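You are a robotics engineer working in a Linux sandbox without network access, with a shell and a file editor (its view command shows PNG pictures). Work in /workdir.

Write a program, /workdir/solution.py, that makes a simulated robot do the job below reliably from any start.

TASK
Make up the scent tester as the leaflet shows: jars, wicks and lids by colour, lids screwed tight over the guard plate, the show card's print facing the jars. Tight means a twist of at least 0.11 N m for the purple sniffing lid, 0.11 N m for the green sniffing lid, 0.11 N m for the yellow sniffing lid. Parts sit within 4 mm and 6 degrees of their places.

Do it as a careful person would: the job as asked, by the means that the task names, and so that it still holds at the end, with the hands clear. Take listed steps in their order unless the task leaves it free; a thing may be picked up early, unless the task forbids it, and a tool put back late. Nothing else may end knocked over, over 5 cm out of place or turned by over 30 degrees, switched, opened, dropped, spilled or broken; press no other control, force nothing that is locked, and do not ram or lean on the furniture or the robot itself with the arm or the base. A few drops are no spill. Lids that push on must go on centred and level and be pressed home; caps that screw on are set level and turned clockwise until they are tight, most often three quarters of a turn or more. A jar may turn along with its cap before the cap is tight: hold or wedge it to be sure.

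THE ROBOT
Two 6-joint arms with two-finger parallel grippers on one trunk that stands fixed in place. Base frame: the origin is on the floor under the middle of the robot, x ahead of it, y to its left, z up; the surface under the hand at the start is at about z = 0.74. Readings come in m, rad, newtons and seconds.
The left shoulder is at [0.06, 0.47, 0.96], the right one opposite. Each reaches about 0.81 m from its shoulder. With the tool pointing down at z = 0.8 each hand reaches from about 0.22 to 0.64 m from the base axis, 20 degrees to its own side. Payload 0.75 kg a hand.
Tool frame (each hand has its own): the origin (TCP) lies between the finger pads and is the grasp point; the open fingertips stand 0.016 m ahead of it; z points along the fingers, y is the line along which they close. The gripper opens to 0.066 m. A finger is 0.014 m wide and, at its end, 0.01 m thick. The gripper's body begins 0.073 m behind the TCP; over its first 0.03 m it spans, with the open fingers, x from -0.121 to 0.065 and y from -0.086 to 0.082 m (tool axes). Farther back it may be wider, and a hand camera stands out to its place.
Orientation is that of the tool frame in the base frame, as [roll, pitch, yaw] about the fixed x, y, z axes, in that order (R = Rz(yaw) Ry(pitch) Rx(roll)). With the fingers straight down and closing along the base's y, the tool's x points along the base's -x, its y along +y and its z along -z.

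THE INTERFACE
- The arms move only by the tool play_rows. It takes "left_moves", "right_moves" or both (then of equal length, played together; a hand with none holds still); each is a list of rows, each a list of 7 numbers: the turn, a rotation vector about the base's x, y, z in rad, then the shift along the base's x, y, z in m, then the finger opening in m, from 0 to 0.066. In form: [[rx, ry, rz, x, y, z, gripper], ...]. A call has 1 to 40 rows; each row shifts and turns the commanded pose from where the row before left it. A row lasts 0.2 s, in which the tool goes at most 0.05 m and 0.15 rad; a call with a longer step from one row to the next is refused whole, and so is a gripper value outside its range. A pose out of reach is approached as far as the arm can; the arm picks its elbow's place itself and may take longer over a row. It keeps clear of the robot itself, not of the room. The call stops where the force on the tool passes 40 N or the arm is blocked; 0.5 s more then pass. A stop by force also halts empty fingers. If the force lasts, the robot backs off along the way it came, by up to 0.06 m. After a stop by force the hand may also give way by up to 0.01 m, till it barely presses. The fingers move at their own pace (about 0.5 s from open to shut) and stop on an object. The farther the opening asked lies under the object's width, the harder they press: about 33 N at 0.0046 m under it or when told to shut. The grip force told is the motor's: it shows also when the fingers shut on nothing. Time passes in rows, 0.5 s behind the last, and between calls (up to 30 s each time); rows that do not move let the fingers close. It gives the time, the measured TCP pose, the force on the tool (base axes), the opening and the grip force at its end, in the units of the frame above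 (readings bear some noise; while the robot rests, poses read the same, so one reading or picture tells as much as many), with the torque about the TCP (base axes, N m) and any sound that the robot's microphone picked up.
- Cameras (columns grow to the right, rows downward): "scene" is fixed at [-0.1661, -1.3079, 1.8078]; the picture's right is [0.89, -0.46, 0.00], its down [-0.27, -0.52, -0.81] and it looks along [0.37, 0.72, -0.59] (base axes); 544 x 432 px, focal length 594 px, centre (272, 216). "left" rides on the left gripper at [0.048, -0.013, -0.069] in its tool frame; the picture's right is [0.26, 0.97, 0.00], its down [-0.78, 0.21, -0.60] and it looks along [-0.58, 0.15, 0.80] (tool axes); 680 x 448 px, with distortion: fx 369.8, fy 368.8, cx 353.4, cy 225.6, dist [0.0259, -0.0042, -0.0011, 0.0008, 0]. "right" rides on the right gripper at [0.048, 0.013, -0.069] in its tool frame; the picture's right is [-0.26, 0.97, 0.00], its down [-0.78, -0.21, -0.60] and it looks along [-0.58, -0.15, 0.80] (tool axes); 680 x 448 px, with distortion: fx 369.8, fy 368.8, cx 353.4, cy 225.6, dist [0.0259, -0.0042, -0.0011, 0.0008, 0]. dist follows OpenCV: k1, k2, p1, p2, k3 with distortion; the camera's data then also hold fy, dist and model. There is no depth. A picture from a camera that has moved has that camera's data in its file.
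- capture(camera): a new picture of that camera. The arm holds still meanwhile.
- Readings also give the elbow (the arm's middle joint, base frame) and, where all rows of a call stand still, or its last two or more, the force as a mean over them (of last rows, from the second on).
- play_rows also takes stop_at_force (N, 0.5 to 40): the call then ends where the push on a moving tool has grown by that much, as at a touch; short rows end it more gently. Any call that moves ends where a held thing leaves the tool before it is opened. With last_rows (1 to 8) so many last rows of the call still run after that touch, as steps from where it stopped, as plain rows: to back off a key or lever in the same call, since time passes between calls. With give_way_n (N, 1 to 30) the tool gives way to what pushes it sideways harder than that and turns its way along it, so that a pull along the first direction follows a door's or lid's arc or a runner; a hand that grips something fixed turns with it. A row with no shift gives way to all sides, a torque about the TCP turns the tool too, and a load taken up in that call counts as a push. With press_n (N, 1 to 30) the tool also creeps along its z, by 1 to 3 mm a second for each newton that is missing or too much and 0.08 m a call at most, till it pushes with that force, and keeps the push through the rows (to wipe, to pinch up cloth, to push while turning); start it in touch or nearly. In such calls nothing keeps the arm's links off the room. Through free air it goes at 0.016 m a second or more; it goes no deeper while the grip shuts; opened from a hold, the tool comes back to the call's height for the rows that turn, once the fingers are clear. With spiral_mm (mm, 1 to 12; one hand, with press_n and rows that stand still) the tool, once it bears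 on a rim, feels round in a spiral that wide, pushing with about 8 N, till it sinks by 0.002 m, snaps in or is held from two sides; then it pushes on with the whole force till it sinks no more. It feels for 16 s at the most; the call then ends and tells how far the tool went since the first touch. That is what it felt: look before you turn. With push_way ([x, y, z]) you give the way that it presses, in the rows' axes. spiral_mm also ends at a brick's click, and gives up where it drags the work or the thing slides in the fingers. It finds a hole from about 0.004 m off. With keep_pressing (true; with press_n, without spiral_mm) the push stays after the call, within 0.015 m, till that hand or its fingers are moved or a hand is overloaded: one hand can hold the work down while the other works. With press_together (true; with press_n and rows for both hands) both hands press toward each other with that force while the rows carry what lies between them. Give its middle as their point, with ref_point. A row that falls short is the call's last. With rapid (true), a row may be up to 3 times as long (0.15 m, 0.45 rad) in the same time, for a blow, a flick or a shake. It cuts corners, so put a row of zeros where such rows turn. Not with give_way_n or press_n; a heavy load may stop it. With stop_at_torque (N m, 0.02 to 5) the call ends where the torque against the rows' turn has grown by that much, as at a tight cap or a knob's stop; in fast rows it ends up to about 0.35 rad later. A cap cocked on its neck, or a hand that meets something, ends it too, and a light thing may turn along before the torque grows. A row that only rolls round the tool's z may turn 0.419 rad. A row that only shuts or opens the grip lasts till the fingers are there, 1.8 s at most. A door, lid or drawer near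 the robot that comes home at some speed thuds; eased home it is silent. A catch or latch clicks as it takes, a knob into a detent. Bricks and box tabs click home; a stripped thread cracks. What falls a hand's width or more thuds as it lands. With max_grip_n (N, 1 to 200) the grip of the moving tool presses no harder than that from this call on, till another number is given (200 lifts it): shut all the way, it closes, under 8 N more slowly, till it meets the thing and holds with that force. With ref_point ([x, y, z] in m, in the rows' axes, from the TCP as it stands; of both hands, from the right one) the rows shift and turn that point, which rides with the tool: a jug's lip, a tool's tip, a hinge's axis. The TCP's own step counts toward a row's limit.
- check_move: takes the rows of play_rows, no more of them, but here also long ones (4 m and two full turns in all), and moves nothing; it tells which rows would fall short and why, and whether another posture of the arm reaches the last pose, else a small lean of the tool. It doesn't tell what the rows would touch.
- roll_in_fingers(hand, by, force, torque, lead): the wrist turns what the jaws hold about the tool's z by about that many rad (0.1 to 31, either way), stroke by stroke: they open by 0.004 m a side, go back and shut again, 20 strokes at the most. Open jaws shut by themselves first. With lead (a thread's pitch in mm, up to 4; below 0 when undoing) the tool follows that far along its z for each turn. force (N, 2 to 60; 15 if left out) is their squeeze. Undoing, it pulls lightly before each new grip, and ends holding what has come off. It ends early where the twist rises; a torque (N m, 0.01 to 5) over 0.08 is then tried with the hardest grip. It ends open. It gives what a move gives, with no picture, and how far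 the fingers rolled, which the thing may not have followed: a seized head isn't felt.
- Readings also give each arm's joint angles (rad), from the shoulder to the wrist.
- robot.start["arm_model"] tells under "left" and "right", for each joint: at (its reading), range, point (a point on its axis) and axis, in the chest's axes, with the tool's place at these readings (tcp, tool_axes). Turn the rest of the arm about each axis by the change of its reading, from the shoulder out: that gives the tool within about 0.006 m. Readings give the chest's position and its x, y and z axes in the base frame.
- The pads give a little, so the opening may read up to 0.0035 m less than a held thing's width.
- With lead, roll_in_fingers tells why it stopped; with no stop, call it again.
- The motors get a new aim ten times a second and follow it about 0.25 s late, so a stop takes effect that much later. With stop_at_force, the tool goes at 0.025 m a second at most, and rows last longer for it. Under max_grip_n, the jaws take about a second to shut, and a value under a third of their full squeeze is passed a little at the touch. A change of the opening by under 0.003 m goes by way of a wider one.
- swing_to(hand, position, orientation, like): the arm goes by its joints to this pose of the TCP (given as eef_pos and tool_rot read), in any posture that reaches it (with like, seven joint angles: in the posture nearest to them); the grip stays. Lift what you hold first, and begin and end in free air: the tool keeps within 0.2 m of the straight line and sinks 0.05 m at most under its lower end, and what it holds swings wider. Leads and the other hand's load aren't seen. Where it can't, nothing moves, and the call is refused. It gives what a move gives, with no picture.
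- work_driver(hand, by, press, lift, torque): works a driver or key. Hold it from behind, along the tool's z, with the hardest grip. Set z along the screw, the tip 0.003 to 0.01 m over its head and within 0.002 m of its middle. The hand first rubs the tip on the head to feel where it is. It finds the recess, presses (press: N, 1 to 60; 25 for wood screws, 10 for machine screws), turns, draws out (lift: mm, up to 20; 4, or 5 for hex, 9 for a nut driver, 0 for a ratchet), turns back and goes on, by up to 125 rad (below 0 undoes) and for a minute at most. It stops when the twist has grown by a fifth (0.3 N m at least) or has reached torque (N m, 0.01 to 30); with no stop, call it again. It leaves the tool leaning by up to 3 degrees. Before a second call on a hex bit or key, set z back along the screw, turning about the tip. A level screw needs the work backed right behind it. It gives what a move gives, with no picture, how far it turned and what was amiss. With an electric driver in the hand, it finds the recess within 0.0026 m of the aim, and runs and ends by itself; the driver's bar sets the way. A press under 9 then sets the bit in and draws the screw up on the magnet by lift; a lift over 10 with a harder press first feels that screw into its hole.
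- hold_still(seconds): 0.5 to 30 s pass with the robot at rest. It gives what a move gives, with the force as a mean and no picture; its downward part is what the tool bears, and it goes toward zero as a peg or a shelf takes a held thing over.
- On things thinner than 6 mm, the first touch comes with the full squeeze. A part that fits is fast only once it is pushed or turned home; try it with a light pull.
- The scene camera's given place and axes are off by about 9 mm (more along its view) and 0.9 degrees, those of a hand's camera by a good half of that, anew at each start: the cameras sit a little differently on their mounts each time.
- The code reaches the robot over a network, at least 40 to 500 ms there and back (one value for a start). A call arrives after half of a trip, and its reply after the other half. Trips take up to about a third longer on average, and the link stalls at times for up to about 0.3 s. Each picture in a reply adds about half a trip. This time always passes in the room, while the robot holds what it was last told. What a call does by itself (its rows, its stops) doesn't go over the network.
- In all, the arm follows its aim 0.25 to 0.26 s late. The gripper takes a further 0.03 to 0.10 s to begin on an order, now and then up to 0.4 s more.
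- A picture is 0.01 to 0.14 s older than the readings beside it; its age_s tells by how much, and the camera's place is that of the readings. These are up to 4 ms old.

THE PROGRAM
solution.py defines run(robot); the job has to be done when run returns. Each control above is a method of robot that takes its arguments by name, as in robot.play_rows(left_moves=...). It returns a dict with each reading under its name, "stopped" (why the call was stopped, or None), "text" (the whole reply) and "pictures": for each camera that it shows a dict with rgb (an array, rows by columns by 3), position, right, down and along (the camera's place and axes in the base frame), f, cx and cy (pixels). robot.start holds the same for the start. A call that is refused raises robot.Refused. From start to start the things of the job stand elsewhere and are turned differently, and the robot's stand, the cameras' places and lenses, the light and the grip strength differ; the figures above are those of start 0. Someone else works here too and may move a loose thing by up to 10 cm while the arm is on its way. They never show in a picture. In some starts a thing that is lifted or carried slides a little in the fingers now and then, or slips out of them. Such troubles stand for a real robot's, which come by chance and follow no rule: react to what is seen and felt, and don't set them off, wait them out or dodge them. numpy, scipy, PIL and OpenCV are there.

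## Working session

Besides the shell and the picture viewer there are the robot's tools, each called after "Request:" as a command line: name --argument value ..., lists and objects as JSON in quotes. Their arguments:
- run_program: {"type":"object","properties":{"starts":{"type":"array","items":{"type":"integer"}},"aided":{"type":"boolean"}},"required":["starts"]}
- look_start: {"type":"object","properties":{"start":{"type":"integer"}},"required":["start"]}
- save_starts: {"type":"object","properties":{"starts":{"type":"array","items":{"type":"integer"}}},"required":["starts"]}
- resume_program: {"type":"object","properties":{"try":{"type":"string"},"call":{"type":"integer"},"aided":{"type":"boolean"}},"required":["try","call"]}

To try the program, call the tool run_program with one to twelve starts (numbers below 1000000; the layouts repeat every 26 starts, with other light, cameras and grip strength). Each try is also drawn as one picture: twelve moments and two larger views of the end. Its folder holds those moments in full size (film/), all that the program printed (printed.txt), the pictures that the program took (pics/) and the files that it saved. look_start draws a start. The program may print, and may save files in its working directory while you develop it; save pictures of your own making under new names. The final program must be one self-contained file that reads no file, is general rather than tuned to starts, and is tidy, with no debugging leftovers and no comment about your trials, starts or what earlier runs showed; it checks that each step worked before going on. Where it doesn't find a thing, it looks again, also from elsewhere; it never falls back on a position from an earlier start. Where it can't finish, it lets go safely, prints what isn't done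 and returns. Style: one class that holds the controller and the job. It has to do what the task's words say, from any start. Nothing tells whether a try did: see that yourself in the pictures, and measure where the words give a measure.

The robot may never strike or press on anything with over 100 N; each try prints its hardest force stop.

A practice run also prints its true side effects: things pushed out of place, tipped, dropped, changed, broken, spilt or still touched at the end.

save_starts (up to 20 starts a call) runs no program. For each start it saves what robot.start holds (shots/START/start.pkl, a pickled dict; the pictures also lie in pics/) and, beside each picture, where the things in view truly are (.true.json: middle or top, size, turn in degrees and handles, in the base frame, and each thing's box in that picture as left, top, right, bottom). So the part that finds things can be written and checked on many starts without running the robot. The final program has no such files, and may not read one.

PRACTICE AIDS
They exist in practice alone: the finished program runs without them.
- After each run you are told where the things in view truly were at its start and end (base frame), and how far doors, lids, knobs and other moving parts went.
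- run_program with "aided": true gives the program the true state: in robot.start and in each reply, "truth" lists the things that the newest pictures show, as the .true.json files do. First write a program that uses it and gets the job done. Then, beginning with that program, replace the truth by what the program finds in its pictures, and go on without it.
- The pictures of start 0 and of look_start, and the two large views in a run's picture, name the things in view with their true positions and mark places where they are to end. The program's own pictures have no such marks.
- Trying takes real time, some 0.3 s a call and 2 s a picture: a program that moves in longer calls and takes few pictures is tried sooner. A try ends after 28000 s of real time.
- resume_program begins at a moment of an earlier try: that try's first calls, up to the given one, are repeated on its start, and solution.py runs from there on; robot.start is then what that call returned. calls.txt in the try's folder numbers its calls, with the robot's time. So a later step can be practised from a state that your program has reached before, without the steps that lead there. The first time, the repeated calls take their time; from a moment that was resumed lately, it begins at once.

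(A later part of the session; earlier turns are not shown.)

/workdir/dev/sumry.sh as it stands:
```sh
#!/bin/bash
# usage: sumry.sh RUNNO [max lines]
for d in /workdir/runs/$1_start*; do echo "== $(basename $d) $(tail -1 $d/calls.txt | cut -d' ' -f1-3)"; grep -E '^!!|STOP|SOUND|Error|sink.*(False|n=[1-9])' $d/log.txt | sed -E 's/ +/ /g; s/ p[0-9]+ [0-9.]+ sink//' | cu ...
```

Request:
run_program --starts '[261,263,264,265,266,269,271,272,274,276,277,279]' --aided true

```text
start 261: the program ran to its end; ended at 1057 s after 559 calls; force stops 0; side effects: none; picture: runs/037_start261/film.png
truly, at the start (base frame, m): tester base middle [0.417, 0.062, 0.754], turned -87.0 degrees; purple scent jar middle [0.627, 0.214, 0.77], turned -129.0 degrees; purple scent wick middle [0.534, 0.261, 0.762], turned 129.0 degrees; green scent jar middle [0.339, 0.272, 0.77], turned 177.0 degrees; green scent wick middle [0.535, 0.345, 0.762], turned 124.0 degrees; yellow scent jar middle [0.471, 0.219, 0.77], turned -62.0 degrees; yellow scent wick middle [0.412, 0.244, 0.762], turned 55.0 degrees; guard plate middle [0.607, 0.041, 0.747], turned -70.0 degrees; teal show card middle [0.601, -0.172, 0.801], turned -81.0 degrees; purple sniffing lid middle [0.429, -0.255, 0.748], turned -12.0 degrees; green sniffing lid middle [0.478, -0.131, 0.748], turned 36.0 degrees; yellow sniffing lid middle [0.361, -0.145, 0.748], turned 22.0 degrees; small left-foot grey bear slipper middle [0.387, 0.511, 0.773], turned -88.0 degrees; purple size ticket middle [0.541, 0.505, 0.767], turned -90.0 degrees; card holder middle [0.602, -0.171, 0.752], turned -81.0 degrees; pink size ticket middle [0.613, 0.505, 0.767], turned -90.0 degrees
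truly, at the end (base frame, m): tester base middle [0.417, 0.062, 0.754], turned -87.0 degrees; purple scent jar middle [0.403, 0.127, 0.782], turned 92.0 degrees; green scent jar middle [0.407, 0.061, 0.782], turned 93.0 degrees; yellow scent jar middle [0.411, -0.005, 0.782], turned -88.0 degrees; guard plate middle [0.407, 0.062, 0.792], turned -87.0 degrees; teal show card middle [0.473, 0.065, 0.807], turned -87.0 degrees; purple sniffing lid middle [0.403, 0.127, 0.809], turned 111.0 degrees; green sniffing lid middle [0.407, 0.061, 0.809], turned 94.0 degrees; yellow sniffing lid middle [0.411, -0.005, 0.809], turned 45.0 degrees; small left-foot grey bear slipper middle [0.387, 0.511, 0.773], turned -88.0 degrees; small right-foot purple rabbit slipper middle [0.387, 0.608, 0.768], turned 85.0 degrees; deep shelf board middle [0.396, -0.588, 0.753], turned -90.0 degrees; purple size ticket middle [0.541, 0.505, 0.767], turned -90.0 degrees; grey size ticket middle [0.577, 0.505, 0.767], turned -90.0 degrees; shallow shelf board middle [0.531, -0.588, 0.753], turned -90.0 degrees; ticket holder middle [0.595, 0.505, 0.75], turned -90.0 degrees
Hitch: the purple jar has slipped from the fingers.
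The scent tester is made up.
559 calls 125 pics cpu 79

start 263: the program ran to its end; ended at 1046 s after 587 calls; force stops 0; side effects: none; picture: runs/037_start263/film.png
truly, at the start (base frame, m): tester base middle [0.435, -0.055, 0.754], turned 44.0 degrees; purple scent jar middle [0.56, 0.102, 0.77], turned -172.0 degrees; purple scent wick middle [0.627, 0.119, 0.762], turned 113.0 degrees; green scent jar middle [0.457, 0.204, 0.77], turned -38.0 degrees; green scent wick middle [0.685, 0.121, 0.762], turned 148.0 degrees; yellow scent jar middle [0.445, 0.121, 0.77], turned 160.0 degrees; yellow scent wick middle [0.512, 0.181, 0.762], turned 80.0 degrees; guard plate middle [0.65, -0.077, 0.747], turned -102.0 degrees; teal show card middle [0.637, -0.31, 0.801], turned -90.0 degrees; purple sniffing lid middle [0.352, -0.273, 0.748], turned 137.0 degrees; green sniffing lid middle [0.564, -0.243, 0.748], turned -38.0 degrees; yellow sniffing lid middle [0.47, -0.256, 0.748], turned 170.0 degrees; long carton tray middle [0.387, 0.75, 0.753], turned -90.0 degrees; small right-foot purple rabbit slipper middle [0.388, 0.508, 0.768], turned 85.0 degrees; small left-foot grey bear slipper middle [0.387, 0.411, 0.773], turned -88.0 degrees; purple size ticket middle [0.541, 0.405, 0.767], turned -90.0 degrees
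truly, at the end (base frame, m): tester base middle [0.435, -0.055, 0.754], turned 44.0 degrees; guard plate middle [0.441, -0.062, 0.792], turned -136.0 degrees; teal show card middle [0.395, -0.013, 0.807], turned 44.0 degrees; purple sniffing lid middle [0.395, -0.108, 0.809], turned 133.0 degrees; green sniffing lid middle [0.443, -0.062, 0.809], turned 3.0 degrees; yellow sniffing lid middle [0.489, -0.016, 0.809], turned 133.0 degrees; small left-foot grey bear slipper middle [0.387, 0.411, 0.773], turned -88.0 degrees; small right-foot purple rabbit slipper middle [0.388, 0.508, 0.768], turned 85.0 degrees; purple size ticket middle [0.541, 0.405, 0.767], turned -90.0 degrees; deep shelf board middle [0.396, -0.688, 0.753], turned -90.0 degrees; grey size ticket middle [0.577, 0.405, 0.767], turned -90.0 degrees; ticket holder middle [0.595, 0.405, 0.75], turned -90.0 degrees; pink size ticket middle [0.613, 0.405, 0.767], turned -90.0 degrees; long carton tray middle [0.387, 0.75, 0.753], turned -90.0 degrees
Hitch: the purple jar isn't where it was.
The scent tester is made up.
587 calls 121 pics cpu 90

start 264: the program ran to its end; ended at 1137 s after 614 calls; force stops 0; side effects: none; picture: runs/037_start264/film.png
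truly, at the start (base frame, m): tester base middle [0.448, -0.035, 0.754], turned 85.0 degrees; purple scent jar middle [0.659, 0.216, 0.77], turned 54.0 degrees; purple scent wick middle [0.591, 0.175, 0.762], turned -137.0 degrees; green scent jar middle [0.373, 0.125, 0.77], turned 0.0 degrees; green scent wick middle [0.501, 0.242, 0.762], turned 113.0 degrees; yellow scent jar middle [0.666, 0.12, 0.77], turned -14.0 degrees; yellow scent wick middle [0.337, 0.189, 0.762], turned -122.0 degrees; guard plate middle [0.59, -0.008, 0.747], turned -86.0 degrees; teal show card middle [0.659, -0.226, 0.801], turned -89.0 degrees; purple sniffing lid middle [0.368, -0.308, 0.748], turned 87.0 degrees; green sniffing lid middle [0.366, -0.196, 0.748], turned 127.0 degrees; yellow sniffing lid middle [0.525, -0.238, 0.748], turned -63.0 degrees
truly, at the end (base frame, m): tester base middle [0.448, -0.035, 0.754], turned 85.0 degrees; purple scent jar middle [0.452, -0.102, 0.782], turned -5.0 degrees; yellow scent jar middle [0.464, 0.03, 0.782], turned -96.0 degrees; guard plate middle [0.458, -0.036, 0.792], turned -96.0 degrees; teal show card middle [0.39, -0.03, 0.807], turned 85.0 degrees; purple sniffing lid middle [0.452, -0.102, 0.809], turned 98.0 degrees; green sniffing lid middle [0.458, -0.037, 0.809], turned 145.0 degrees; yellow sniffing lid middle [0.464, 0.03, 0.809], turned 25.0 degrees; small left-foot grey bear slipper middle [0.387, 0.461, 0.773], turned -88.0 degrees; small right-foot purple rabbit slipper middle [0.388, 0.558, 0.768], turned 85.0 degrees; deep shelf board middle [0.396, -0.638, 0.753], turned -90.0 degrees; ticket holder middle [0.595, 0.455, 0.75], turned -90.0 degrees; pink size ticket middle [0.613, 0.455, 0.767], turned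 -90.0 degrees; shallow shelf board middle [0.531, -0.638, 0.753], turned -90.0 degrees
Hitch: the purple jar isn't where it was.
Hitch: the plate won't go into its place.
Hitch: the plate won't go into its place.
Hitch: the plate isn't where it was.
Hitch: the left hand doesn't get to where it should.
The scent tester is made up.
614 calls 130 pics cpu 106

start 265: the program ran to its end; ended at 1267 s after 670 calls; force stops 0; side effects: none; picture: runs/037_start265/film.png
truly, at the start (base frame, m): tester base middle [0.501, -0.092, 0.754], turned 178.0 degrees; purple scent jar middle [0.673, 0.085, 0.77], turned 76.0 degrees; purple scent wick middle [0.576, 0.174, 0.762], turned 62.0 degrees; green scent jar middle [0.452, 0.106, 0.77], turned -156.0 degrees; green scent wick middle [0.673, 0.159, 0.762], turned 64.0 degrees; yellow scent jar middle [0.546, 0.081, 0.77], turned -143.0 degrees; yellow scent wick middle [0.479, 0.167, 0.762], turned 37.0 degrees; guard plate middle [0.679, -0.161, 0.747], turned -102.0 degrees; teal show card middle [0.687, -0.372, 0.801], turned -88.0 degrees; purple sniffing lid middle [0.526, -0.365, 0.748], turned -124.0 degrees; green sniffing lid middle [0.553, -0.254, 0.748], turned -75.0 degrees; yellow sniffing lid middle [0.469, -0.291, 0.748], turned 78.0 degrees; long carton tray middle [0.487, 0.7, 0.753], turned -90.0 degrees; small right-foot purple rabbit slipper middle [0.487, 0.458, 0.768], turned 85.0 degrees; small left-foot grey bear slipper middle [0.487, 0.361, 0.773], turned -88.0 degrees
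truly, at the end (base frame, m): tester base middle [0.501, -0.09, 0.754], turned 177.0 degrees; purple scent jar middle [0.567, -0.084, 0.782], turned 87.0 degrees; green scent jar middle [0.501, -0.08, 0.782], turned 177.0 degrees; yellow scent jar middle [0.435, -0.077, 0.782], turned 176.0 degrees; guard plate middle [0.502, -0.081, 0.792], turned 177.0 degrees; teal show card middle [0.498, -0.151, 0.807], turned 177.0 degrees; purple sniffing lid middle [0.567, -0.084, 0.809], turned -21.0 degrees; green sniffing lid middle [0.501, -0.08, 0.809], turned -48.0 degrees; yellow sniffing lid middle [0.435, -0.077, 0.809], turned 106.0 degrees; small left-foot grey bear slipper middle [0.487, 0.361, 0.773], turned -88.0 degrees
Hitch: the purple lid won't go into its place.
The scent tester is made up.
670 calls 134 pics cpu 124

start 266: the program ran to its end; ended at 1167 s after 598 calls; force stops 0; side effects: none; picture: runs/037_start266/film.png
truly, at the start (base frame, m): tester base middle [0.471, -0.078, 0.754], turned -92.0 degrees; purple scent jar middle [0.627, 0.215, 0.77], turned 154.0 degrees; purple scent wick middle [0.491, 0.192, 0.762], turned -39.0 degrees; green scent jar middle [0.405, 0.068, 0.77], turned 178.0 degrees; green scent wick middle [0.541, 0.241, 0.762], turned 153.0 degrees; yellow scent jar middle [0.433, 0.142, 0.77], turned 7.0 degrees; yellow scent wick middle [0.543, 0.159, 0.762], turned 0.0 degrees; guard plate middle [0.604, -0.007, 0.747], turned -88.0 degrees; teal show card middle [0.575, -0.357, 0.801], turned -94.0 degrees; purple sniffing lid middle [0.437, -0.314, 0.748], turned 159.0 degrees; green sniffing lid middle [0.587, -0.221, 0.748], turned 105.0 degrees; yellow sniffing lid middle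 [0.393, -0.22, 0.748], turned -168.0 degrees; card holder middle [0.577, -0.357, 0.752], turned -94.0 degrees
truly, at the end (base frame, m): tester base middle [0.471, -0.078, 0.754], turned -92.0 degrees; purple scent jar middle [0.463, -0.012, 0.782], turned 88.0 degrees; green scent jar middle [0.461, -0.078, 0.782], turned 177.0 degrees; yellow scent jar middle [0.458, -0.144, 0.782], turned -93.0 degrees; guard plate middle [0.46, -0.078, 0.792], turned -93.0 degrees; teal show card middle [0.526, -0.079, 0.807], turned -92.0 degrees; purple sniffing lid middle [0.463, -0.012, 0.809], turned -91.0 degrees; green sniffing lid middle [0.461, -0.078, 0.809], turned -150.0 degrees; yellow sniffing lid middle [0.458, -0.144, 0.809], turned -147.0 degrees; deep shelf board middle [0.396, -0.688, 0.753], turned -90.0 degrees; card holder middle [0.572, -0.357, 0.752], turned -94.0 degrees
Hitch: the yellow jar isn't where it was.
The scent tester is made up.
598 calls 135 pics cpu 126

start 269: the program ran to its end; ended at 1136 s after 528 calls; force stops 0; side effects: none; picture: runs/037_start269/film.png
truly, at the start (base frame, m): tester base middle [0.463, -0.106, 0.754], turned -87.0 degrees; purple scent jar middle [0.657, 0.143, 0.77], turned 114.0 degrees; purple scent wick middle [0.447, 0.181, 0.762], turned -66.0 degrees; green scent jar middle [0.391, 0.062, 0.77], turned -133.0 degrees; green scent wick middle [0.538, 0.133, 0.762], turned 49.0 degrees; yellow scent jar middle [0.478, 0.072, 0.77], turned -104.0 degrees; yellow scent wick middle [0.333, 0.186, 0.762], turned 117.0 degrees; guard plate middle [0.626, -0.019, 0.747], turned 100.0 degrees; teal show card middle [0.626, -0.229, 0.801], turned -77.0 degrees; purple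 sniffing lid middle [0.428, -0.255, 0.748], turned 22.0 degrees; green sniffing lid middle [0.509, -0.323, 0.748], turned -39.0 degrees; yellow sniffing lid middle [0.352, -0.172, 0.748], turned -100.0 degrees; card holder middle [0.627, -0.229, 0.752], turned -77.0 degrees
truly, at the end (base frame, m): tester base middle [0.463, -0.106, 0.754], turned -87.0 degrees; purple scent jar middle [0.45, -0.04, 0.782], turned -178.0 degrees; green scent jar middle [0.453, -0.106, 0.782], turned -88.0 degrees; yellow scent jar middle [0.456, -0.172, 0.782], turned -179.0 degrees; guard plate middle [0.453, -0.106, 0.792], turned 92.0 degrees; teal show card middle [0.518, -0.103, 0.807], turned -87.0 degrees; purple sniffing lid middle [0.45, -0.04, 0.809], turned 48.0 degrees; green sniffing lid middle [0.453, -0.106, 0.809], turned 19.0 degrees; yellow sniffing lid middle [0.456, -0.172, 0.809], turned -94.0 degrees; deep shelf board middle [0.396, -0.688, 0.753], turned -90.0 degrees; ticket holder middle [0.595, 0.405, 0.75], turned -90.0 degrees; pink size ticket middle [0.613, 0.405, 0.767], turned -90.0 degrees
The scent tester is made up.
528 calls 123 pics cpu 115

start 271: the program ran to its end; ended at 1151 s after 555 calls; force stops 0; side effects: none; picture: runs/037_start271/film.png
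truly, at the start (base frame, m): tester base middle [0.447, -0.051, 0.754], turned -71.0 degrees; purple scent jar middle [0.591, 0.053, 0.77], turned -100.0 degrees; purple scent wick middle [0.629, 0.174, 0.762], turned 122.0 degrees; green scent jar middle [0.376, 0.132, 0.77], turned -18.0 degrees; green scent wick middle [0.7, 0.133, 0.762], turned -96.0 degrees; yellow scent jar middle [0.495, 0.163, 0.77], turned 152.0 degrees; yellow scent wick middle [0.485, 0.1, 0.762], turned 166.0 degrees; guard plate middle [0.592, -0.087, 0.747], turned -96.0 degrees; teal show card middle [0.571, -0.312, 0.801], turned -98.0 degrees; purple sniffing lid middle [0.436, -0.282, 0.748], turned -139.0 degrees; green sniffing lid middle [0.488, -0.208, 0.748], turned -163.0 degrees; yellow sniffing lid middle [0.352, -0.281, 0.748], turned -44.0 degrees
truly, at the end (base frame, m): tester base middle [0.447, -0.051, 0.754], turned -71.0 degrees; purple scent jar middle [0.415, 0.008, 0.782], turned -161.0 degrees; green scent jar middle [0.437, -0.054, 0.782], turned 18.0 degrees; yellow scent jar middle [0.459, -0.117, 0.782], turned 18.0 degrees; guard plate middle [0.436, -0.054, 0.792], turned -71.0 degrees; teal show card middle [0.502, -0.031, 0.807], turned -71.0 degrees; purple sniffing lid middle [0.415, 0.008, 0.809], turned -99.0 degrees; green sniffing lid middle [0.437, -0.054, 0.809], turned -132.0 degrees; yellow sniffing lid middle [0.459, -0.117, 0.809], turned -30.0 degrees; small left-foot grey bear slipper middle [0.387, 0.411, 0.773], turned -88.0 degrees; small right-foot purple rabbit slipper middle [0.388, 0.508, 0.768], turned 85.0 degrees; purple size ticket middle [0.541, 0.405, 0.767], turned -90.0 degrees; deep shelf board middle [0.396, -0.688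, 0.753], turned -90.0 degrees; grey size ticket middle [0.577, 0.405, 0.767], turned -90.0 degrees; card holder middle [0.57, -0.312, 0.752], turned -99.0 degrees; ticket holder middle [0.595, 0.405, 0.75], turned -90.0 degrees
Hitch: the yellow jar won't go into its place.
The scent tester is made up.
555 calls 122 pics cpu 97

start 272: the program ran to its end; ended at 1186 s after 573 calls; force stops 0; side effects: none; picture: runs/037_start272/film.png
truly, at the start (base frame, m): tester base middle [0.48, -0.02, 0.754], turned -90.0 degrees; purple scent jar middle [0.622, 0.124, 0.77], turned -18.0 degrees; purple scent wick middle [0.565, 0.198, 0.762], turned -21.0 degrees; green scent jar middle [0.372, 0.12, 0.77], turned -150.0 degrees; green scent wick middle [0.546, 0.25, 0.762], turned -68.0 degrees; yellow scent jar middle [0.504, 0.166, 0.77], turned 167.0 degrees; yellow scent wick middle [0.392, 0.206, 0.762], turned -21.0 degrees; guard plate middle [0.615, -0.016, 0.747], turned -80.0 degrees; teal show card middle [0.588, -0.24, 0.801], turned -78.0 degrees; purple sniffing lid middle [0.459, -0.261, 0.748], turned 29.0 degrees; green sniffing lid middle [0.464, -0.175, 0.748], turned 110.0 degrees; yellow sniffing lid middle [0.381, -0.253, 0.748], turned 148.0 degrees; card holder middle [0.589, -0.24, 0.752], turned -78.0 degrees; small left-foot grey bear slipper middle [0.387, 0.461, 0.773], turned -88.0 degrees
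truly, at the end (base frame, m): tester base middle [0.479, -0.021, 0.754], turned -91.0 degrees; purple scent jar middle [0.469, 0.045, 0.782], turned -1.0 degrees; green scent jar middle [0.469, -0.021, 0.782], turned 88.0 degrees; yellow scent jar middle [0.468, -0.087, 0.782], turned 88.0 degrees; guard plate middle [0.468, -0.02, 0.792], turned -90.0 degrees; teal show card middle [0.534, -0.021, 0.807], turned -91.0 degrees; purple sniffing lid middle [0.469, 0.045, 0.809], turned 127.0 degrees; green sniffing lid middle [0.469, -0.021, 0.809], turned 93.0 degrees; yellow sniffing lid middle [0.468, -0.087, 0.809], turned 161.0 degrees; small left-foot grey bear slipper middle [0.387, 0.461, 0.773], turned -88.0 degrees; small right-foot purple rabbit slipper middle [0.388, 0.558, 0.768], turned 85.0 degrees; deep shelf board middle [0.396, -0.638, 0.753], turned -90.0 degrees; purple size ticket middle [0.541, 0.455, 0.767], turned -90.0 degrees; grey size ticket middle [0.577, 0.455, 0.767], turned -90.0 degrees; ticket holder middle [0.595, 0.455, 0.75], turned -90.0 degrees; pink size ticket middle [0.613, 0.455, 0.767], turned -90.0 degrees
The scent tester is made up.
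573 calls 127 pics cpu 99

start 274: the program ran to its end; ended at 1128 s after 582 calls; force stops 0; side effects: none; picture: runs/037_start274/film.png
truly, at the start (base frame, m): tester base middle [0.481, -0.157, 0.754], turned 86.0 degrees; purple scent jar middle [0.542, 0.008, 0.77], turned 94.0 degrees; purple scent wick middle [0.405, 0.083, 0.762], turned 64.0 degrees; green scent jar middle [0.407, 0.018, 0.77], turned 136.0 degrees; green scent wick middle [0.637, 0.149, 0.762], turned -100.0 degrees; yellow scent jar middle [0.56, 0.09, 0.77], turned -76.0 degrees; yellow scent wick middle [0.531, 0.183, 0.762], turned 17.0 degrees; guard plate middle [0.63, -0.087, 0.747], turned -82.0 degrees; teal show card middle [0.64, -0.344, 0.801], turned -77.0 degrees; purple sniffing lid middle [0.411, -0.356, 0.748], turned 24.0 degrees; green sniffing lid middle [0.525, -0.342, 0.748], turned 32.0 degrees; yellow sniffing lid middle [0.361, -0.254, 0.748], turned -24.0 degrees; long carton tray middle [0.387, 0.7, 0.753], turned -90.0 degrees; small right-foot purple rabbit slipper middle [0.388, 0.458, 0.768], turned 85.0 degrees; small left-foot grey bear slipper middle [0.387, 0.361, 0.773], turned -88.0 degrees
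truly, at the end (base frame, m): tester base middle [0.481, -0.157, 0.754], turned 86.0 degrees; purple scent jar middle [0.487, -0.224, 0.782], turned -5.0 degrees; guard plate middle [0.49, -0.159, 0.792], turned -94.0 degrees; teal show card middle [0.424, -0.153, 0.807], turned 86.0 degrees; purple sniffing lid middle [0.487, -0.224, 0.809], turned 56.0 degrees; green sniffing lid middle [0.491, -0.158, 0.809], turned 111.0 degrees; yellow sniffing lid middle [0.496, -0.092, 0.809], turned 42.0 degrees; small right-foot purple rabbit slipper middle [0.388, 0.458, 0.768], turned 85.0 degrees; small left-foot grey bear slipper middle [0.387, 0.361, 0.773], turned -88.0 degrees; purple size ticket middle [0.541, 0.355, 0.767], turned -90.0 degrees; long carton tray middle [0.387, 0.7, 0.753], turned -90.0 degrees; grey size ticket middle [0.577, 0.355, 0.767], turned -90.0 degrees; deep shelf board middle [0.396, -0.738, 0.753], turned -90.0 degrees; ticket holder middle [0.595, 0.355, 0.75], turned -90.0 degrees
Hitch: the left arm's sightings of the base don't agree.
Hitch: the yellow lid won't go into its place.
The scent tester is made up.
582 calls 137 pics cpu 126

start 276: the program ran to its end; ended at 1117 s after 589 calls; force stops 0; side effects: none; picture: runs/037_start276/film.png
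truly, at the start (base frame, m): tester base middle [0.451, -0.074, 0.754], turned 161.0 degrees; purple scent jar middle [0.564, 0.121, 0.77], turned 5.0 degrees; purple scent wick middle [0.412, 0.167, 0.762], turned -110.0 degrees; green scent jar middle [0.384, 0.076, 0.77], turned -167.0 degrees; green scent wick middle [0.664, 0.231, 0.762], turned -155.0 degrees; yellow scent jar middle [0.491, 0.133, 0.77], turned 127.0 degrees; yellow scent wick middle [0.417, 0.257, 0.762], turned -122.0 degrees; guard plate middle [0.61, -0.07, 0.747], turned -88.0 degrees; teal show card middle [0.576, -0.358, 0.801], turned -92.0 degrees; purple sniffing lid middle [0.456, -0.346, 0.748], turned 133.0 degrees; green sniffing lid middle [0.46, -0.234, 0.748], turned 92.0 degrees; yellow sniffing lid middle [0.393, -0.256, 0.748], turned -70.0 degrees; card holder middle [0.577, -0.358, 0.752], turned -92.0 degrees; small left-foot grey bear slipper middle [0.387, 0.411, 0.773], turned -88.0 degrees; tester leaflet middle [0.778, -0.082, 0.873], turned -97.0 degrees
truly, at the end (base frame, m): tester base middle [0.451, -0.074, 0.754], turned 161.0 degrees; purple scent jar middle [0.517, -0.085, 0.782], turned -20.0 degrees; green scent jar middle [0.454, -0.065, 0.782], turned 160.0 degrees; yellow scent jar middle [0.392, -0.043, 0.782], turned 160.0 degrees; guard plate middle [0.454, -0.064, 0.792], turned 161.0 degrees; teal show card middle [0.432, -0.129, 0.807], turned 161.0 degrees; purple sniffing lid middle [0.517, -0.085, 0.809], turned 156.0 degrees; green sniffing lid middle [0.454, -0.065, 0.809], turned 115.0 degrees; yellow sniffing lid middle [0.392, -0.043, 0.809], turned -36.0 degrees; small left-foot grey bear slipper middle [0.387, 0.411, 0.773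], turned -88.0 degrees; small right-foot purple rabbit slipper middle [0.388, 0.508, 0.768], turned 85.0 degrees; deep shelf board middle [0.396, -0.688, 0.753], turned -90.0 degrees; card holder middle [0.575, -0.358, 0.752], turned -92.0 degrees
The scent tester is made up.
589 calls 134 pics cpu 127

start 277: the program ran to its end; ended at 1355 s after 653 calls; force stops 0; side effects: none; picture: runs/037_start277/film.png
truly, at the start (base frame, m): tester base middle [0.454, -0.048, 0.754], turned 3.0 degrees; purple scent jar middle [0.722, 0.148, 0.77], turned 27.0 degrees; purple scent wick middle [0.387, 0.225, 0.762], turned 100.0 degrees; green scent jar middle [0.473, 0.075, 0.77], turned 125.0 degrees; green scent wick middle [0.642, 0.192, 0.762], turned -117.0 degrees; yellow scent jar middle [0.446, 0.164, 0.77], turned -8.0 degrees; yellow scent wick middle [0.532, 0.177, 0.762], turned 78.0 degrees; guard plate middle [0.617, -0.012, 0.747], turned -87.0 degrees; teal show card middle [0.618, -0.23, 0.801], turned -88.0 degrees; purple sniffing lid middle [0.387, -0.295, 0.748], turned -1.0 degrees; green sniffing lid middle [0.511, -0.241, 0.748], turned 50.0 degrees; yellow sniffing lid middle [0.355, -0.224, 0.748], turned 14.0 degrees; card holder middle [0.619, -0.23, 0.752], turned -88.0 degrees; tester leaflet middle [0.776, -0.111, 0.873], turned -87.0 degrees
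truly, at the end (base frame, m): tester base middle [0.454, -0.048, 0.754], turned 3.0 degrees; purple scent jar middle [0.388, -0.061, 0.782], turned 3.0 degrees; guard plate middle [0.453, -0.058, 0.792], turned 2.0 degrees; teal show card middle [0.451, 0.008, 0.807], turned 3.0 degrees; purple sniffing lid middle [0.388, -0.061, 0.809], turned 48.0 degrees; green sniffing lid middle [0.454, -0.058, 0.809], turned 61.0 degrees; yellow sniffing lid middle [0.52, -0.055, 0.809], turned 108.0 degrees; small left-foot grey bear slipper middle [0.387, 0.461, 0.773], turned -88.0 degrees; small right-foot purple rabbit slipper middle [0.388, 0.558, 0.768], turned 85.0 degrees; deep shelf board middle [0.396, -0.638, 0.753], turned -90.0 degrees; purple size ticket middle [0.541, 0.455, 0.767], turned -90.0 degrees; grey size ticket middle [0.577, 0.455, 0.767], turned -90.0 degrees; ticket holder middle [0.595, 0.455, 0.75], turned -90.0 degrees; pink size ticket middle [0.613, 0.455, 0.767], turned -90.0 degrees; shallow shelf board middle [0.531, -0.638, 0.753], turned -90.0 degrees
Hitch: the green jar isn't where it was.
Hitch: the left arm was stopped: stopped in row 20 (left hand): the held thing left the tool; the commanded pose is now the measured one.
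The scent tester is made up.
653 calls 154 pics cpu 124

start 279: the program ran to its end; ended at 1104 s after 537 calls; force stops 0; side effects: none; picture: runs/037_start279/film.png
truly, at the start (base frame, m): tester base middle [0.403, -0.055, 0.754], turned 85.0 degrees; purple scent jar middle [0.527, -0.086, 0.77], turned 107.0 degrees; purple scent wick middle [0.482, 0.132, 0.762], turned 71.0 degrees; green scent jar middle [0.35, 0.166, 0.77], turned -114.0 degrees; green scent wick middle [0.694, 0.2, 0.762], turned 42.0 degrees; yellow scent jar middle [0.544, 0.135, 0.77], turned -115.0 degrees; yellow scent wick middle [0.423, 0.127, 0.762], turned -140.0 degrees; guard plate middle [0.608, -0.054, 0.747], turned -92.0 degrees; teal show card middle [0.599, -0.295, 0.801], turned -90.0 degrees; purple sniffing lid middle [0.509, -0.336, 0.748], turned -150.0 degrees; green sniffing lid middle [0.527, -0.237, 0.748], turned -1.0 degrees; yellow sniffing lid middle [0.428, -0.261, 0.748], turned -17.0 degrees; small left-foot grey bear slipper middle [0.387, 0.411, 0.773], turned -88.0 degrees; purple size ticket middle [0.541, 0.405, 0.767], turned -90.0 degrees; grey size ticket middle [0.577, 0.405, 0.767], turned -90.0 degrees
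truly, at the end (base frame, m): tester base middle [0.402, -0.055, 0.754], turned 85.0 degrees; purple scent jar middle [0.407, -0.121, 0.782], turned 174.0 degrees; yellow scent jar middle [0.418, 0.01, 0.782], turned 174.0 degrees; guard plate middle [0.413, -0.055, 0.792], turned 85.0 degrees; teal show card middle [0.342, -0.049, 0.807], turned 85.0 degrees; purple sniffing lid middle [0.407, -0.121, 0.809], turned 111.0 degrees; green sniffing lid middle [0.413, -0.055, 0.809], turned 62.0 degrees; yellow sniffing lid middle [0.418, 0.01, 0.809], turned 24.0 degrees; small left-foot grey bear slipper middle [0.387, 0.411, 0.773], turned -88.0 degrees; small right-foot purple rabbit slipper middle [0.388, 0.508, 0.768], turned 85.0 degrees; purple size ticket middle [0.541, 0.405, 0.767], turned -90.0 degrees; deep shelf board middle [0.396, -0.688, 0.753], turned -90.0 degrees; grey size ticket middle [0.577, 0.405, 0.767], turned -90.0 degrees; ticket holder middle [0.595, 0.405, 0.75], turned -90.0 degrees; pink size ticket middle [0.613, 0.405, 0.767], turned -90.0 degrees
Hitch: the green jar isn't where it was.
The scent tester is made up.
537 calls 122 pics cpu 93
```

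```bash
cd /workdir/dev; cp -r src src_037; ./sumry.sh 037 | grep -E '^==|!!|STOP|SOUND|False|Error'; cat lg.sh
```

```text
== 037_start261 559 1057.4 s
!! 62 p26 play the purple jar has slipped from the fingers [purple jar 0.95/128]
== 037_start263 587 1046.2 s
!! 57 p25 sight the purple jar isn't where it was [purple jar 0.07/128][purple jar 0.07/124]
== 037_start264 614 1137.2 s
!! 57 p25 sight the purple jar isn't where it was [purple jar 0.05/107][purple jar 0.04/107]
 224 plate to -6 False n=3 (0.3 -0.9 -2.0) (1.5 -1.6 -1.6) (0.5 -0.5 -1.6) (0.4 -0.1 -1.5)
!! 225 p66 advance the plate won't go into its place [base 0.98/125][plate 0.88/112]
 249 plate to -6 False n=3 (1.1 -0.4 -0.4) (1.8 -1.6 -0.2) (1.4 -0.5 -0.4) (-0.1 0.2 -0.6)
!! 250 p70 advance the plate won't go into its place [base 0.99/106][plate 0.79/71]
!! 261 p72 sight the plate isn't where it was [plate 0.15/330][plate 0.15/330]
!! 530 p111 settle the left hand doesn't get to where it should [base 0.89/79][yellow lid 0.97/57]
== 037_start265 670 1267.0 s
 288 purple lid to -4 False n=3 (0.5 1.2 0.8) (0.7 -1.4 0.5) (-0.9 1.4 0.6) (3.9 -3.3 0.3)
!! 289 p81 advance the purple lid won't go into its place [base 1.00/27][purple lid 1.00/39]
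== 037_start266 598 1167.0 s
!! 106 p37 sight the yellow jar isn't where it was [yellow jar 0.00/131][yellow jar 0.00/131]
== 037_start269 528 1136.0 s
== 037_start271 555 1150.8 s
 143 yellow jar to -18 False n=3 (0.9 0.6 -10.0) (0.7 1.3 -10.1) (0.8 1.3 -10.1) (0.8 1.2 -10.1)
!! 144 p46 advance the yellow jar won't go into its place [base 0.77/30][yellow jar 0.93/105]
== 037_start272 573 1186.0 s
== 037_start274 582 1128.3 s
!! 11 p4 calibrate the left arm's sightings of the base don't agree [base 0.11/158][base 0.18/165]
 474 yellow lid to -4 False n=3 (2.0 0.6 0.6) (0.2 0.3 0.0) (0.6 0.6 -0.7) (0.1 0.2 -1.7)
!! 475 p117 advance the yellow lid won't go into its place [base 1.00/80][yellow lid 1.00/36]
== 037_start276 589 1116.5 s
== 037_start277 653 1354.4 s
!! 81 p31 sight the green jar isn't where it was [green jar 0.06/109][green jar 0.07/106]
 STOP 269 stopped in row 20 (left hand): the held thing left the tool; the commanded pose is now the measured one
 SOUND 269 ['heard: thud']
!! 270 p82 play the left arm was stopped: stopped in row 20 (left hand): the held thing left the tool; the commanded pose is now the measured one [pla
== 037_start279 537 1103.6 s
!! 78 p31 sight the green jar isn't where it was [green jar 0.02/122][green jar 0.03/128]
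#!/bin/bash
# usage: lg.sh RUN FROM TO [exclude-regex]
sed -E 's/ +/ /g; s/^ //; s/\[ /[/g; s/-0\.0\b/0/g; s/ 0\.0\b/ 0/g; s/\[0\.0\b/[0/g' /workdir/runs/$1/log.txt | awk -v a=$2 -v b=$3 '($1+0>=a && $1+0<=b)||(($1=="!!"||$1=="STOP"||$1=="SOUND") && $2>=a && $2<=b)' | grep -vE "${4:-XXXX}" | cut -d' ' -f1,2,4- | cut -c1-150
```

```bash
cd /workdir/dev; ./lg.sh 037_start264 195 320 'fingers'; echo; ./lg.sh 037_start264 515 545 'fingers'
```

```text
195 p60 slide r[-0.1 0 0.1] t[0.4 -0.5 1.0] Fz 1
195 p60 sink yellow wick to -10 True n=0 (-0.3 0.6 -11.0)
196 p60 slide r[0.2 0.3 0.1] t[-0.1 0.2 -0.6] Fz 3
196 p60 sink yellow wick to -29 True n=0 (0.4 -0.4 -28.4)
196 p60 lower yellow wick True -1.4
201 p61 sight base share 0.88 met 246 n1 r[0.1 0 0.1] t[0.2 0.1 0.2]
201 p61 advance CK yellow wick done True cpu 56
201 p61 plan ======== plate left cost 7.2 direct tilt 52 w 49 sq True
202 p61 travel left r[-0.4 0.2 0.2] t[-0.4 -1.7 2.4] q[0.43 1.07 0.95 1.11 0.88 -1.66]
203 p62 sight plate share 0.90 met 290 n1 r[-0.2 0.1 -0.1] t[0.2 -1.1 1.5]
204 p62 slide r[-0.5 0.1 -0.1] t[1.0 -1.3 0.6] Fz 5
205 p62 settle r[-0.2 0.3 -0.1] t[-0.7 -0.4 0.3]
206 p63 sight plate share 0.89 met 270 n1 r[0 0 0] t[0 0.4 0.1]
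207 p63 slide r[0 0 0.2] t[2.4 0.4 -0.1] Fz 4
208 p63 settle r[-0.1 0.5 -0.2] t[-0.5 0.5 -1.5]
210 p63 slide r[-0.3 -0.1 -0.2] t[-0.5 -0.1 1.0] Fz -7
211 p64 measure_held plate share 0.00 met 0 n31 r[1.3 -0.7 0.1] t[-3.1 -0.3 6.3]
211 p64 advance CK plate done False cpu 64
211 p64 plan ======== plate left cost 0.7 direct held
212 p64 travel left r[0.5 0.5 0.5] t[1.4 2.0 -0.3] q[0.61 0.75 1.43 1.24 0.76 -1.86]
213 p65 sight base share 0.98 met 121 n1 r[-0.1 0 0.1] t[0.1 -0.8 0.8]
213 p65 measure_held plate share 0.86 met 48 n2 r[0.5 1.0 -1.1] t[0.7 -0.4 0.2]
214 p65 settle r[0 0.1 -0.2] t[-0.3 -0.5 0.3]
215 p66 sight base share 0.98 met 123 n1 r[0 0 0] t[0 -0.3 0]
215 p66 measure_held plate share 0.88 met 99 n2 r[0.3 -0.2 -1.1] t[0 0.4 0.4]
220 p66 settle r[-0.1 -0.3 0.1] t[0.2 -1.0 1.7]
221 p66 slide r[0.2 -0.1 -0.1] t[-0.2 0.8 -3.8] Fz 4
224 p66 sink plate to -6 False n=3 (0.3 -0.9 -2.0) (1.5 -1.6 -1.6) (0.5 -0.5 -1.6) (0.4 -0.1 -1.5)
224 p66 lower plate False 16.4
225 p66 slide r[-0.6 -0.7 0] t[0.8 -0.6 2.6] Fz -6
!! 225 advance the plate won't go into its place [base 0.98/125][plate 0.88/112]
226 p66 slide r[-0.4 -0.1 -0.2] t[-0.7 -0.3 0.4] Fz -5
226 p66 recover ok
226 p66 plan ======== plate left cost 1.8 direct held
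227 p66 travel left r[0.3 0.2 0.1] t[-0.1 0.5 -2.5] q[0.61 0.74 1.45 1.28 0.75 -1.91]
228 p67 sight base share 0.97 met 115 n1 r[0 0 0] t[-0.1 0.5 -0.2]
228 p67 measure_held plate share 0.80 met 55 n6 r[-0.1 -0.3 -1.7] t[0.5 0.5 -0.4]
231 p67 settle r[0.3 0.4 0.1] t[0.2 0.5 -1.5]
232 p68 sight base share 0.99 met 116 n1 r[0 -0.1 -0.1] t[-0.2 -0.1 0.2]
232 p68 measure_held plate share 0.00 met 0 n32 r[0.3 0 -1.8] t[-2.4 -0.6 4.2]
236 p68 settle r[0.1 -0.6 -0.1] t[-0.1 -0.1 0.2]
237 p69 sight base share 1.00 met 124 n1 r[0 0 0] t[-0.1 0 0]
237 p69 measure_held plate share 0.00 met 0 n32 r[-0.4 0.5 -2.5] t[-0.2 -0.4 -0.2]
241 p69 settle r[0.1 0 -0.2] t[0.2 0.3 -0.9]
242 p70 sight base share 0.99 met 105 n1 r[-0.1 0.1 0.1] t[0.4 -0.3 0]
242 p70 measure_held plate share 0.00 met 0 n32 r[-0.4 0.2 -2.1] t[-2.3 -0.3 3.2]
245 p70 settle r[0 0.5 -0.1] t[-0.6 -0.2 -1.4]
246 p70 slide r[0.3 0.1 -0.2] t[-0.9 0.3 -5.2] Fz 7
249 p70 sink plate to -6 False n=3 (1.1 -0.4 -0.4) (1.8 -1.6 -0.2) (1.4 -0.5 -0.4) (-0.1 0.2 -0.6)
249 p70 lower plate False 17.3
250 p70 slide r[0 -0.1 -0.1] t[0.1 -0.6 0.5] Fz -6
!! 250 advance the plate won't go into its place [base 0.99/106][plate 0.79/71]
251 p70 slide r[-0.2 -0.2 -0.2] t[0.2 -0.3 0.9] Fz -5
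251 p70 recover ok
251 p70 plan ======== plate left cost 4.1 table held
253 p70 travel left r[0.3 0 -0.4] t[0.3 0 -0.6] q[1.19 0.73 1.71 -0.98 1.15 2.22]
254 p71 measure_held plate share 0.00 met 0 n31 r[-1.7 -0.3 -1.6] t[-4.6 1.5 10.0]
255 p71 settle r[0.3 -0.1 -0.2] t[0.2 0.8 -1.9]
256 p71 slide r[0.3 0.3 -0.2] t[0.5 -1.0 -1.8] Fz 6
261 p72 locate plate 0.9328859060402684 [398.91 162.75 739.76] 22 up 1.0
!! 261 sight the plate isn't where it was [plate 0.15/330][plate 0.15/330]
265 p72 recover ok
265 p72 plan ======== plate left cost 1.4 direct tilt 15 w 49 sq True
266 p72 travel left r[0.2 0.1 0.1] t[-1.2 -0.1 -3.3] q[0.89 0.50 1.76 -0.30 0.79 1.52]
267 p73 sight plate share 0.85 met 209 n1 r[0 -0.2 0] t[1.3 0.5 -0.9]
268 p73 slide r[0.3 0.7 -0.2] t[-0.7 1.2 -2.6] Fz 4
269 p73 settle r[0 0.4 -0.2] t[-0.2 0.4 -1.2]
270 p74 sight plate share 0.84 met 219 n1 r[0 0.1 0.1] t[-0.2 -0.3 0.2]
271 p74 slide r[-0.3 -0.1 0.2] t[0.2 -0.8 0.7] Fz 3
271 p74 settle r[-0.3 -0.1 0.2] t[0.3 -0.8 -0.3]
273 p74 slide r[-0.5 -0.2 -0.3] t[0.6 -1.6 2.3] Fz -6
274 p75 measure_held plate share 0.82 met 205 n1 r[-0.3 0 0] t[0.1 -0.1 0]
274 p75 advance CK plate done False cpu 83
274 p75 plan ======== plate left cost 0.7 direct held
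275 p75 travel left r[-0.3 -0.3 0.2] t[-2.0 -2.1 2.7] q[0.82 1.05 0.59 0.24 1.29 -0.86]
276 p76 sight base share 1.00 met 53 n1 r[0 0 -0.2] t[0.1 0.1 -1.1]
276 p76 measure_held plate share 0.80 met 201 n3 r[0.4 0.1 -0.1] t[0.1 0.2 -0.1]
279 p76 settle r[-0.2 -0.3 0] t[-0.3 -0.2 -0.5]
280 p77 sight base share 1.00 met 49 n1 r[0 0 0] t[-0.2 0.2 0]
280 p77 measure_held plate share 0.39 met 72 n32 r[0.2 0 -0.1] t[-0.1 0.1 0.1]
280 p77 settle r[-0.3 -0.5 0] t[-0.6 0 -0.4]
281 p77 slide r[0.1 0 0.1] t[0.5 1.0 0.4] Fz -3
281 p77 sink plate to -6 True n=0 (-0.5 -1.0 -6.4)
282 p77 slide r[0 0 0.2] t[0.3 -0.4 1.5] Fz 2
282 p77 sink plate to -10 True n=0 (-0.4 0.4 -11.5)
283 p77 slide r[-0.1 -0.1 0.1] t[0.3 -0.4 -1.5] Fz 4
283 p77 sink plate to -20 True n=0 (-0.4 0.4 -18.4)
283 p77 lower plate True -0.5
288 p78 sight base share 1.00 met 183 n1 r[0.1 0.1 0.1] t[0 -0.3 0.5]
288 p78 advance CK plate done True cpu 86
288 p78 plan ======== purple lid right cost 0.8 direct tilt 0 w 39 sq True
289 p78 travel left r[0 0.4 -0.2] t[-0.7 -1.0 -0.6] q[0.23 -0.55 2.21 0.05 1.43 0.24]
290 p78 travel right r[0 -0.2 0.1] t[-1.3 -2.7 -1.3] q[0.48 0.30 2.08 0.02 0.78 -0.32]
291 p79 sight purple lid share 0.88 met 60 n1 r[0 0 0] t[0.3 -0.2 1.2]
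292 p79 slide r[-0.1 0.1 0] t[-2.3 -1.0 0.4] Fz 4
293 p79 settle r[0 -0.1 -0.1] t[-0.9 -0.1 -0.2]
294 p80 sight purple lid share 0.91 met 62 n1 r[0 0 0] t[-0.1 -0.1 -0.3]
295 p80 slide r[0 -0.1 -0.1] t[-0.8 -0.4 -0.6] Fz 4
295 p80 settle r[0 -0.1 -0.1] t[-0.8 -0.4 -1.6]
297 p80 slide r[0.2 -0.4 0] t[2.2 1.0 1.8] Fz -7
298 p81 measure_held purple lid share 0.93 met 42 n1 r[-0.5 -0.4 -0.1] t[1.3 -0.3 1.4]
298 p81 advance CK purple lid done False cpu 87
298 p81 plan ======== purple lid right cost 0.6 direct held
299 p81 travel right r[-0.2 0.1 -0.1] t[0.6 -0.3 0.2] q[0.75 0.77 1.08 0.01 1.32 -0.21]
300 p82 sight base share 0.99 met 171 n1 r[-0.2 -0.1 0] t[-0.1 0.6 -0.1]
300 p82 measure_held purple lid share 0.99 met 39 n2 r[0.1 0.8 -0.1] t[0 0.1 -0.1]
301 p82 settle r[-0.1 0.2 -0.2] t[-0.2 -0.3 -1.1]
302 p83 sight base share 0.98 met 171 n1 r[0 0 0] t[0.3 0.1 -0.1]
302 p83 measure_held purple lid share 1.00 met 41 n2 r[0 -0.5 0] t[0.1 0 -0.1]
302 p83 settle r[-0.5 0.4 -0.2] t[0.1 -0.2 -1.2]
303 p83 slide r[-0.6 0.6 0] t[-1.3 -1.5 -3.6] Fz 5
305 p83 sink purple lid to -4 True n=2 (1.5 1.8 0.1) (0.6 0.9 -0.4) (-1.9 -1.3 -4.4)
306 p83 slide r[0 0 -0.1] t[0.1 -0.1 -1.9] Fz 7
306 p83 sink purple lid to -8 True n=0 (-0.1 0.1 -5.9)
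307 p83 lower purple lid True 0.6
312 p84 sight base share 1.00 met 102 n1 r[0.1 0 0.1] t[-0.2 -0.2 0.1]
312 p84 sight purple lid share 0.97 met 57 n2 r[-1.0 -3.8 0] t[-0.6 -0.2 1.8] seat r[-3.9 0.8 0.1] t[-0.3 0.5 7.5]
312 p84 advance CK purple lid done False cpu 88
312 p84 plan_stroke ======== purple lid right n 51 tilt 0
313 p84 travel right r[0.1 -0.1 0.1] t[-0.7 2.0 2.2] q[0.74 0.76 1.09 0.02 1.32 -2.50]
314 p85 sight base share 0.99 met 116 n1 r[0 0 -0.1] t[-0.8 0.4 0]
314 p85 sight purple lid share 0.97 met 59 n2 r[0.5 1.8 0] t[1.1 0 -0.9] seat r[-2.0 0.4 0] t[-0.1 -0.5 6.6]
315 p85 slide r[0 0.1 0.1] t[0 -1.4 -2.7] Fz 2
316 p85 settle r[0 0.2 0.1] t[0.1 0 -0.2]
318 p85 wrist_torque 0.08 turned 1.4 g 14 p [-0.00 -0.50 15.10]
319 p85 wrist_torque 0.01 turned 2.3 g 14 p [-0.10 -0.30 15.00]
320 p85 wrist_torque 0.04 turned 3.2 g 14 p [-0.40 -0.20 14.70]

515 p110 sight base share 0.95 met 72 n1 r[0 0 0] t[-0.3 -0.1 0]
515 p110 sight yellow lid share 0.98 met 57 n2 r[0.1 -0.4 0] t[-0.7 0.4 -1.9] seat r[-0.3 0.5 0] t[-0.1 0.6 4.9]
515 p110 settle r[0 -0.1 0.1] t[0.4 -0.7 -1.3]
517 p110 wrist_torque 0.03 turned 4.4 g 14 p [-0.20 -0.10 16.10]
518 p110 wrist_torque 0.04 turned 5.3 g 14 p [-0.60 0.20 15.40]
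519 p110 wrist_torque 0.08 turned 6.2 g 14 p [-0.20 -0.10 14.50]
520 p110 wrist_torque 0.02 turned 6.5 g 14 p [-0.90 -0.60 14.40]
524 p111 sight base share 0.89 met 70 n1 r[0 0 0] t[-0.2 0 -0.1]
524 p111 sight yellow lid share 0.97 met 56 n2 r[0.3 0 0] t[0.8 -0.6 -1.6] seat r[-0.3 0.2 0] t[-0.6 -0.2 3.3]
!! 530 settle the left hand doesn't get to where it should [base 0.89/79][yellow lid 0.97/57]
534 p111 recover ok
534 p111 plan_stroke ======== yellow lid left n 31 tilt 7
535 p111 travel left r[-0.4 -0.5 -0.1] t[0 -1.8 6.9] q[0.87 1.04 0.57 -0.09 1.50 1.56]
536 p112 sight base share 0.98 met 105 n1 r[0 0 0.1] t[0.6 -0.3 0]
536 p112 sight yellow lid share 0.93 met 53 n2 r[0.1 0.2 0] t[0 -0.3 0.4] seat r[-0.1 0.1 0] t[-0.9 -0.2 3.7]
537 p112 slide r[-0.1 -0.3 -0.1] t[-0.1 -0.1 1.8] Fz 3
537 p112 settle r[-0.1 -0.3 -0.1] t[0 -0.1 0.8]
539 p112 wrist_torque 0.03 turned 7.4 g 15 p [1.10 0.40 9.60]
540 p112 wrist_torque 0.02 turned 8.3 g 15 p [0.70 1.30 8.20]
541 p112 wrist_torque 0.04 turned 9.2 g 15 p [0.80 1.30 6.80]
542 p112 wrist_torque 0.04 turned 9.5 g 14 p [0.70 1.40 7.10]
```

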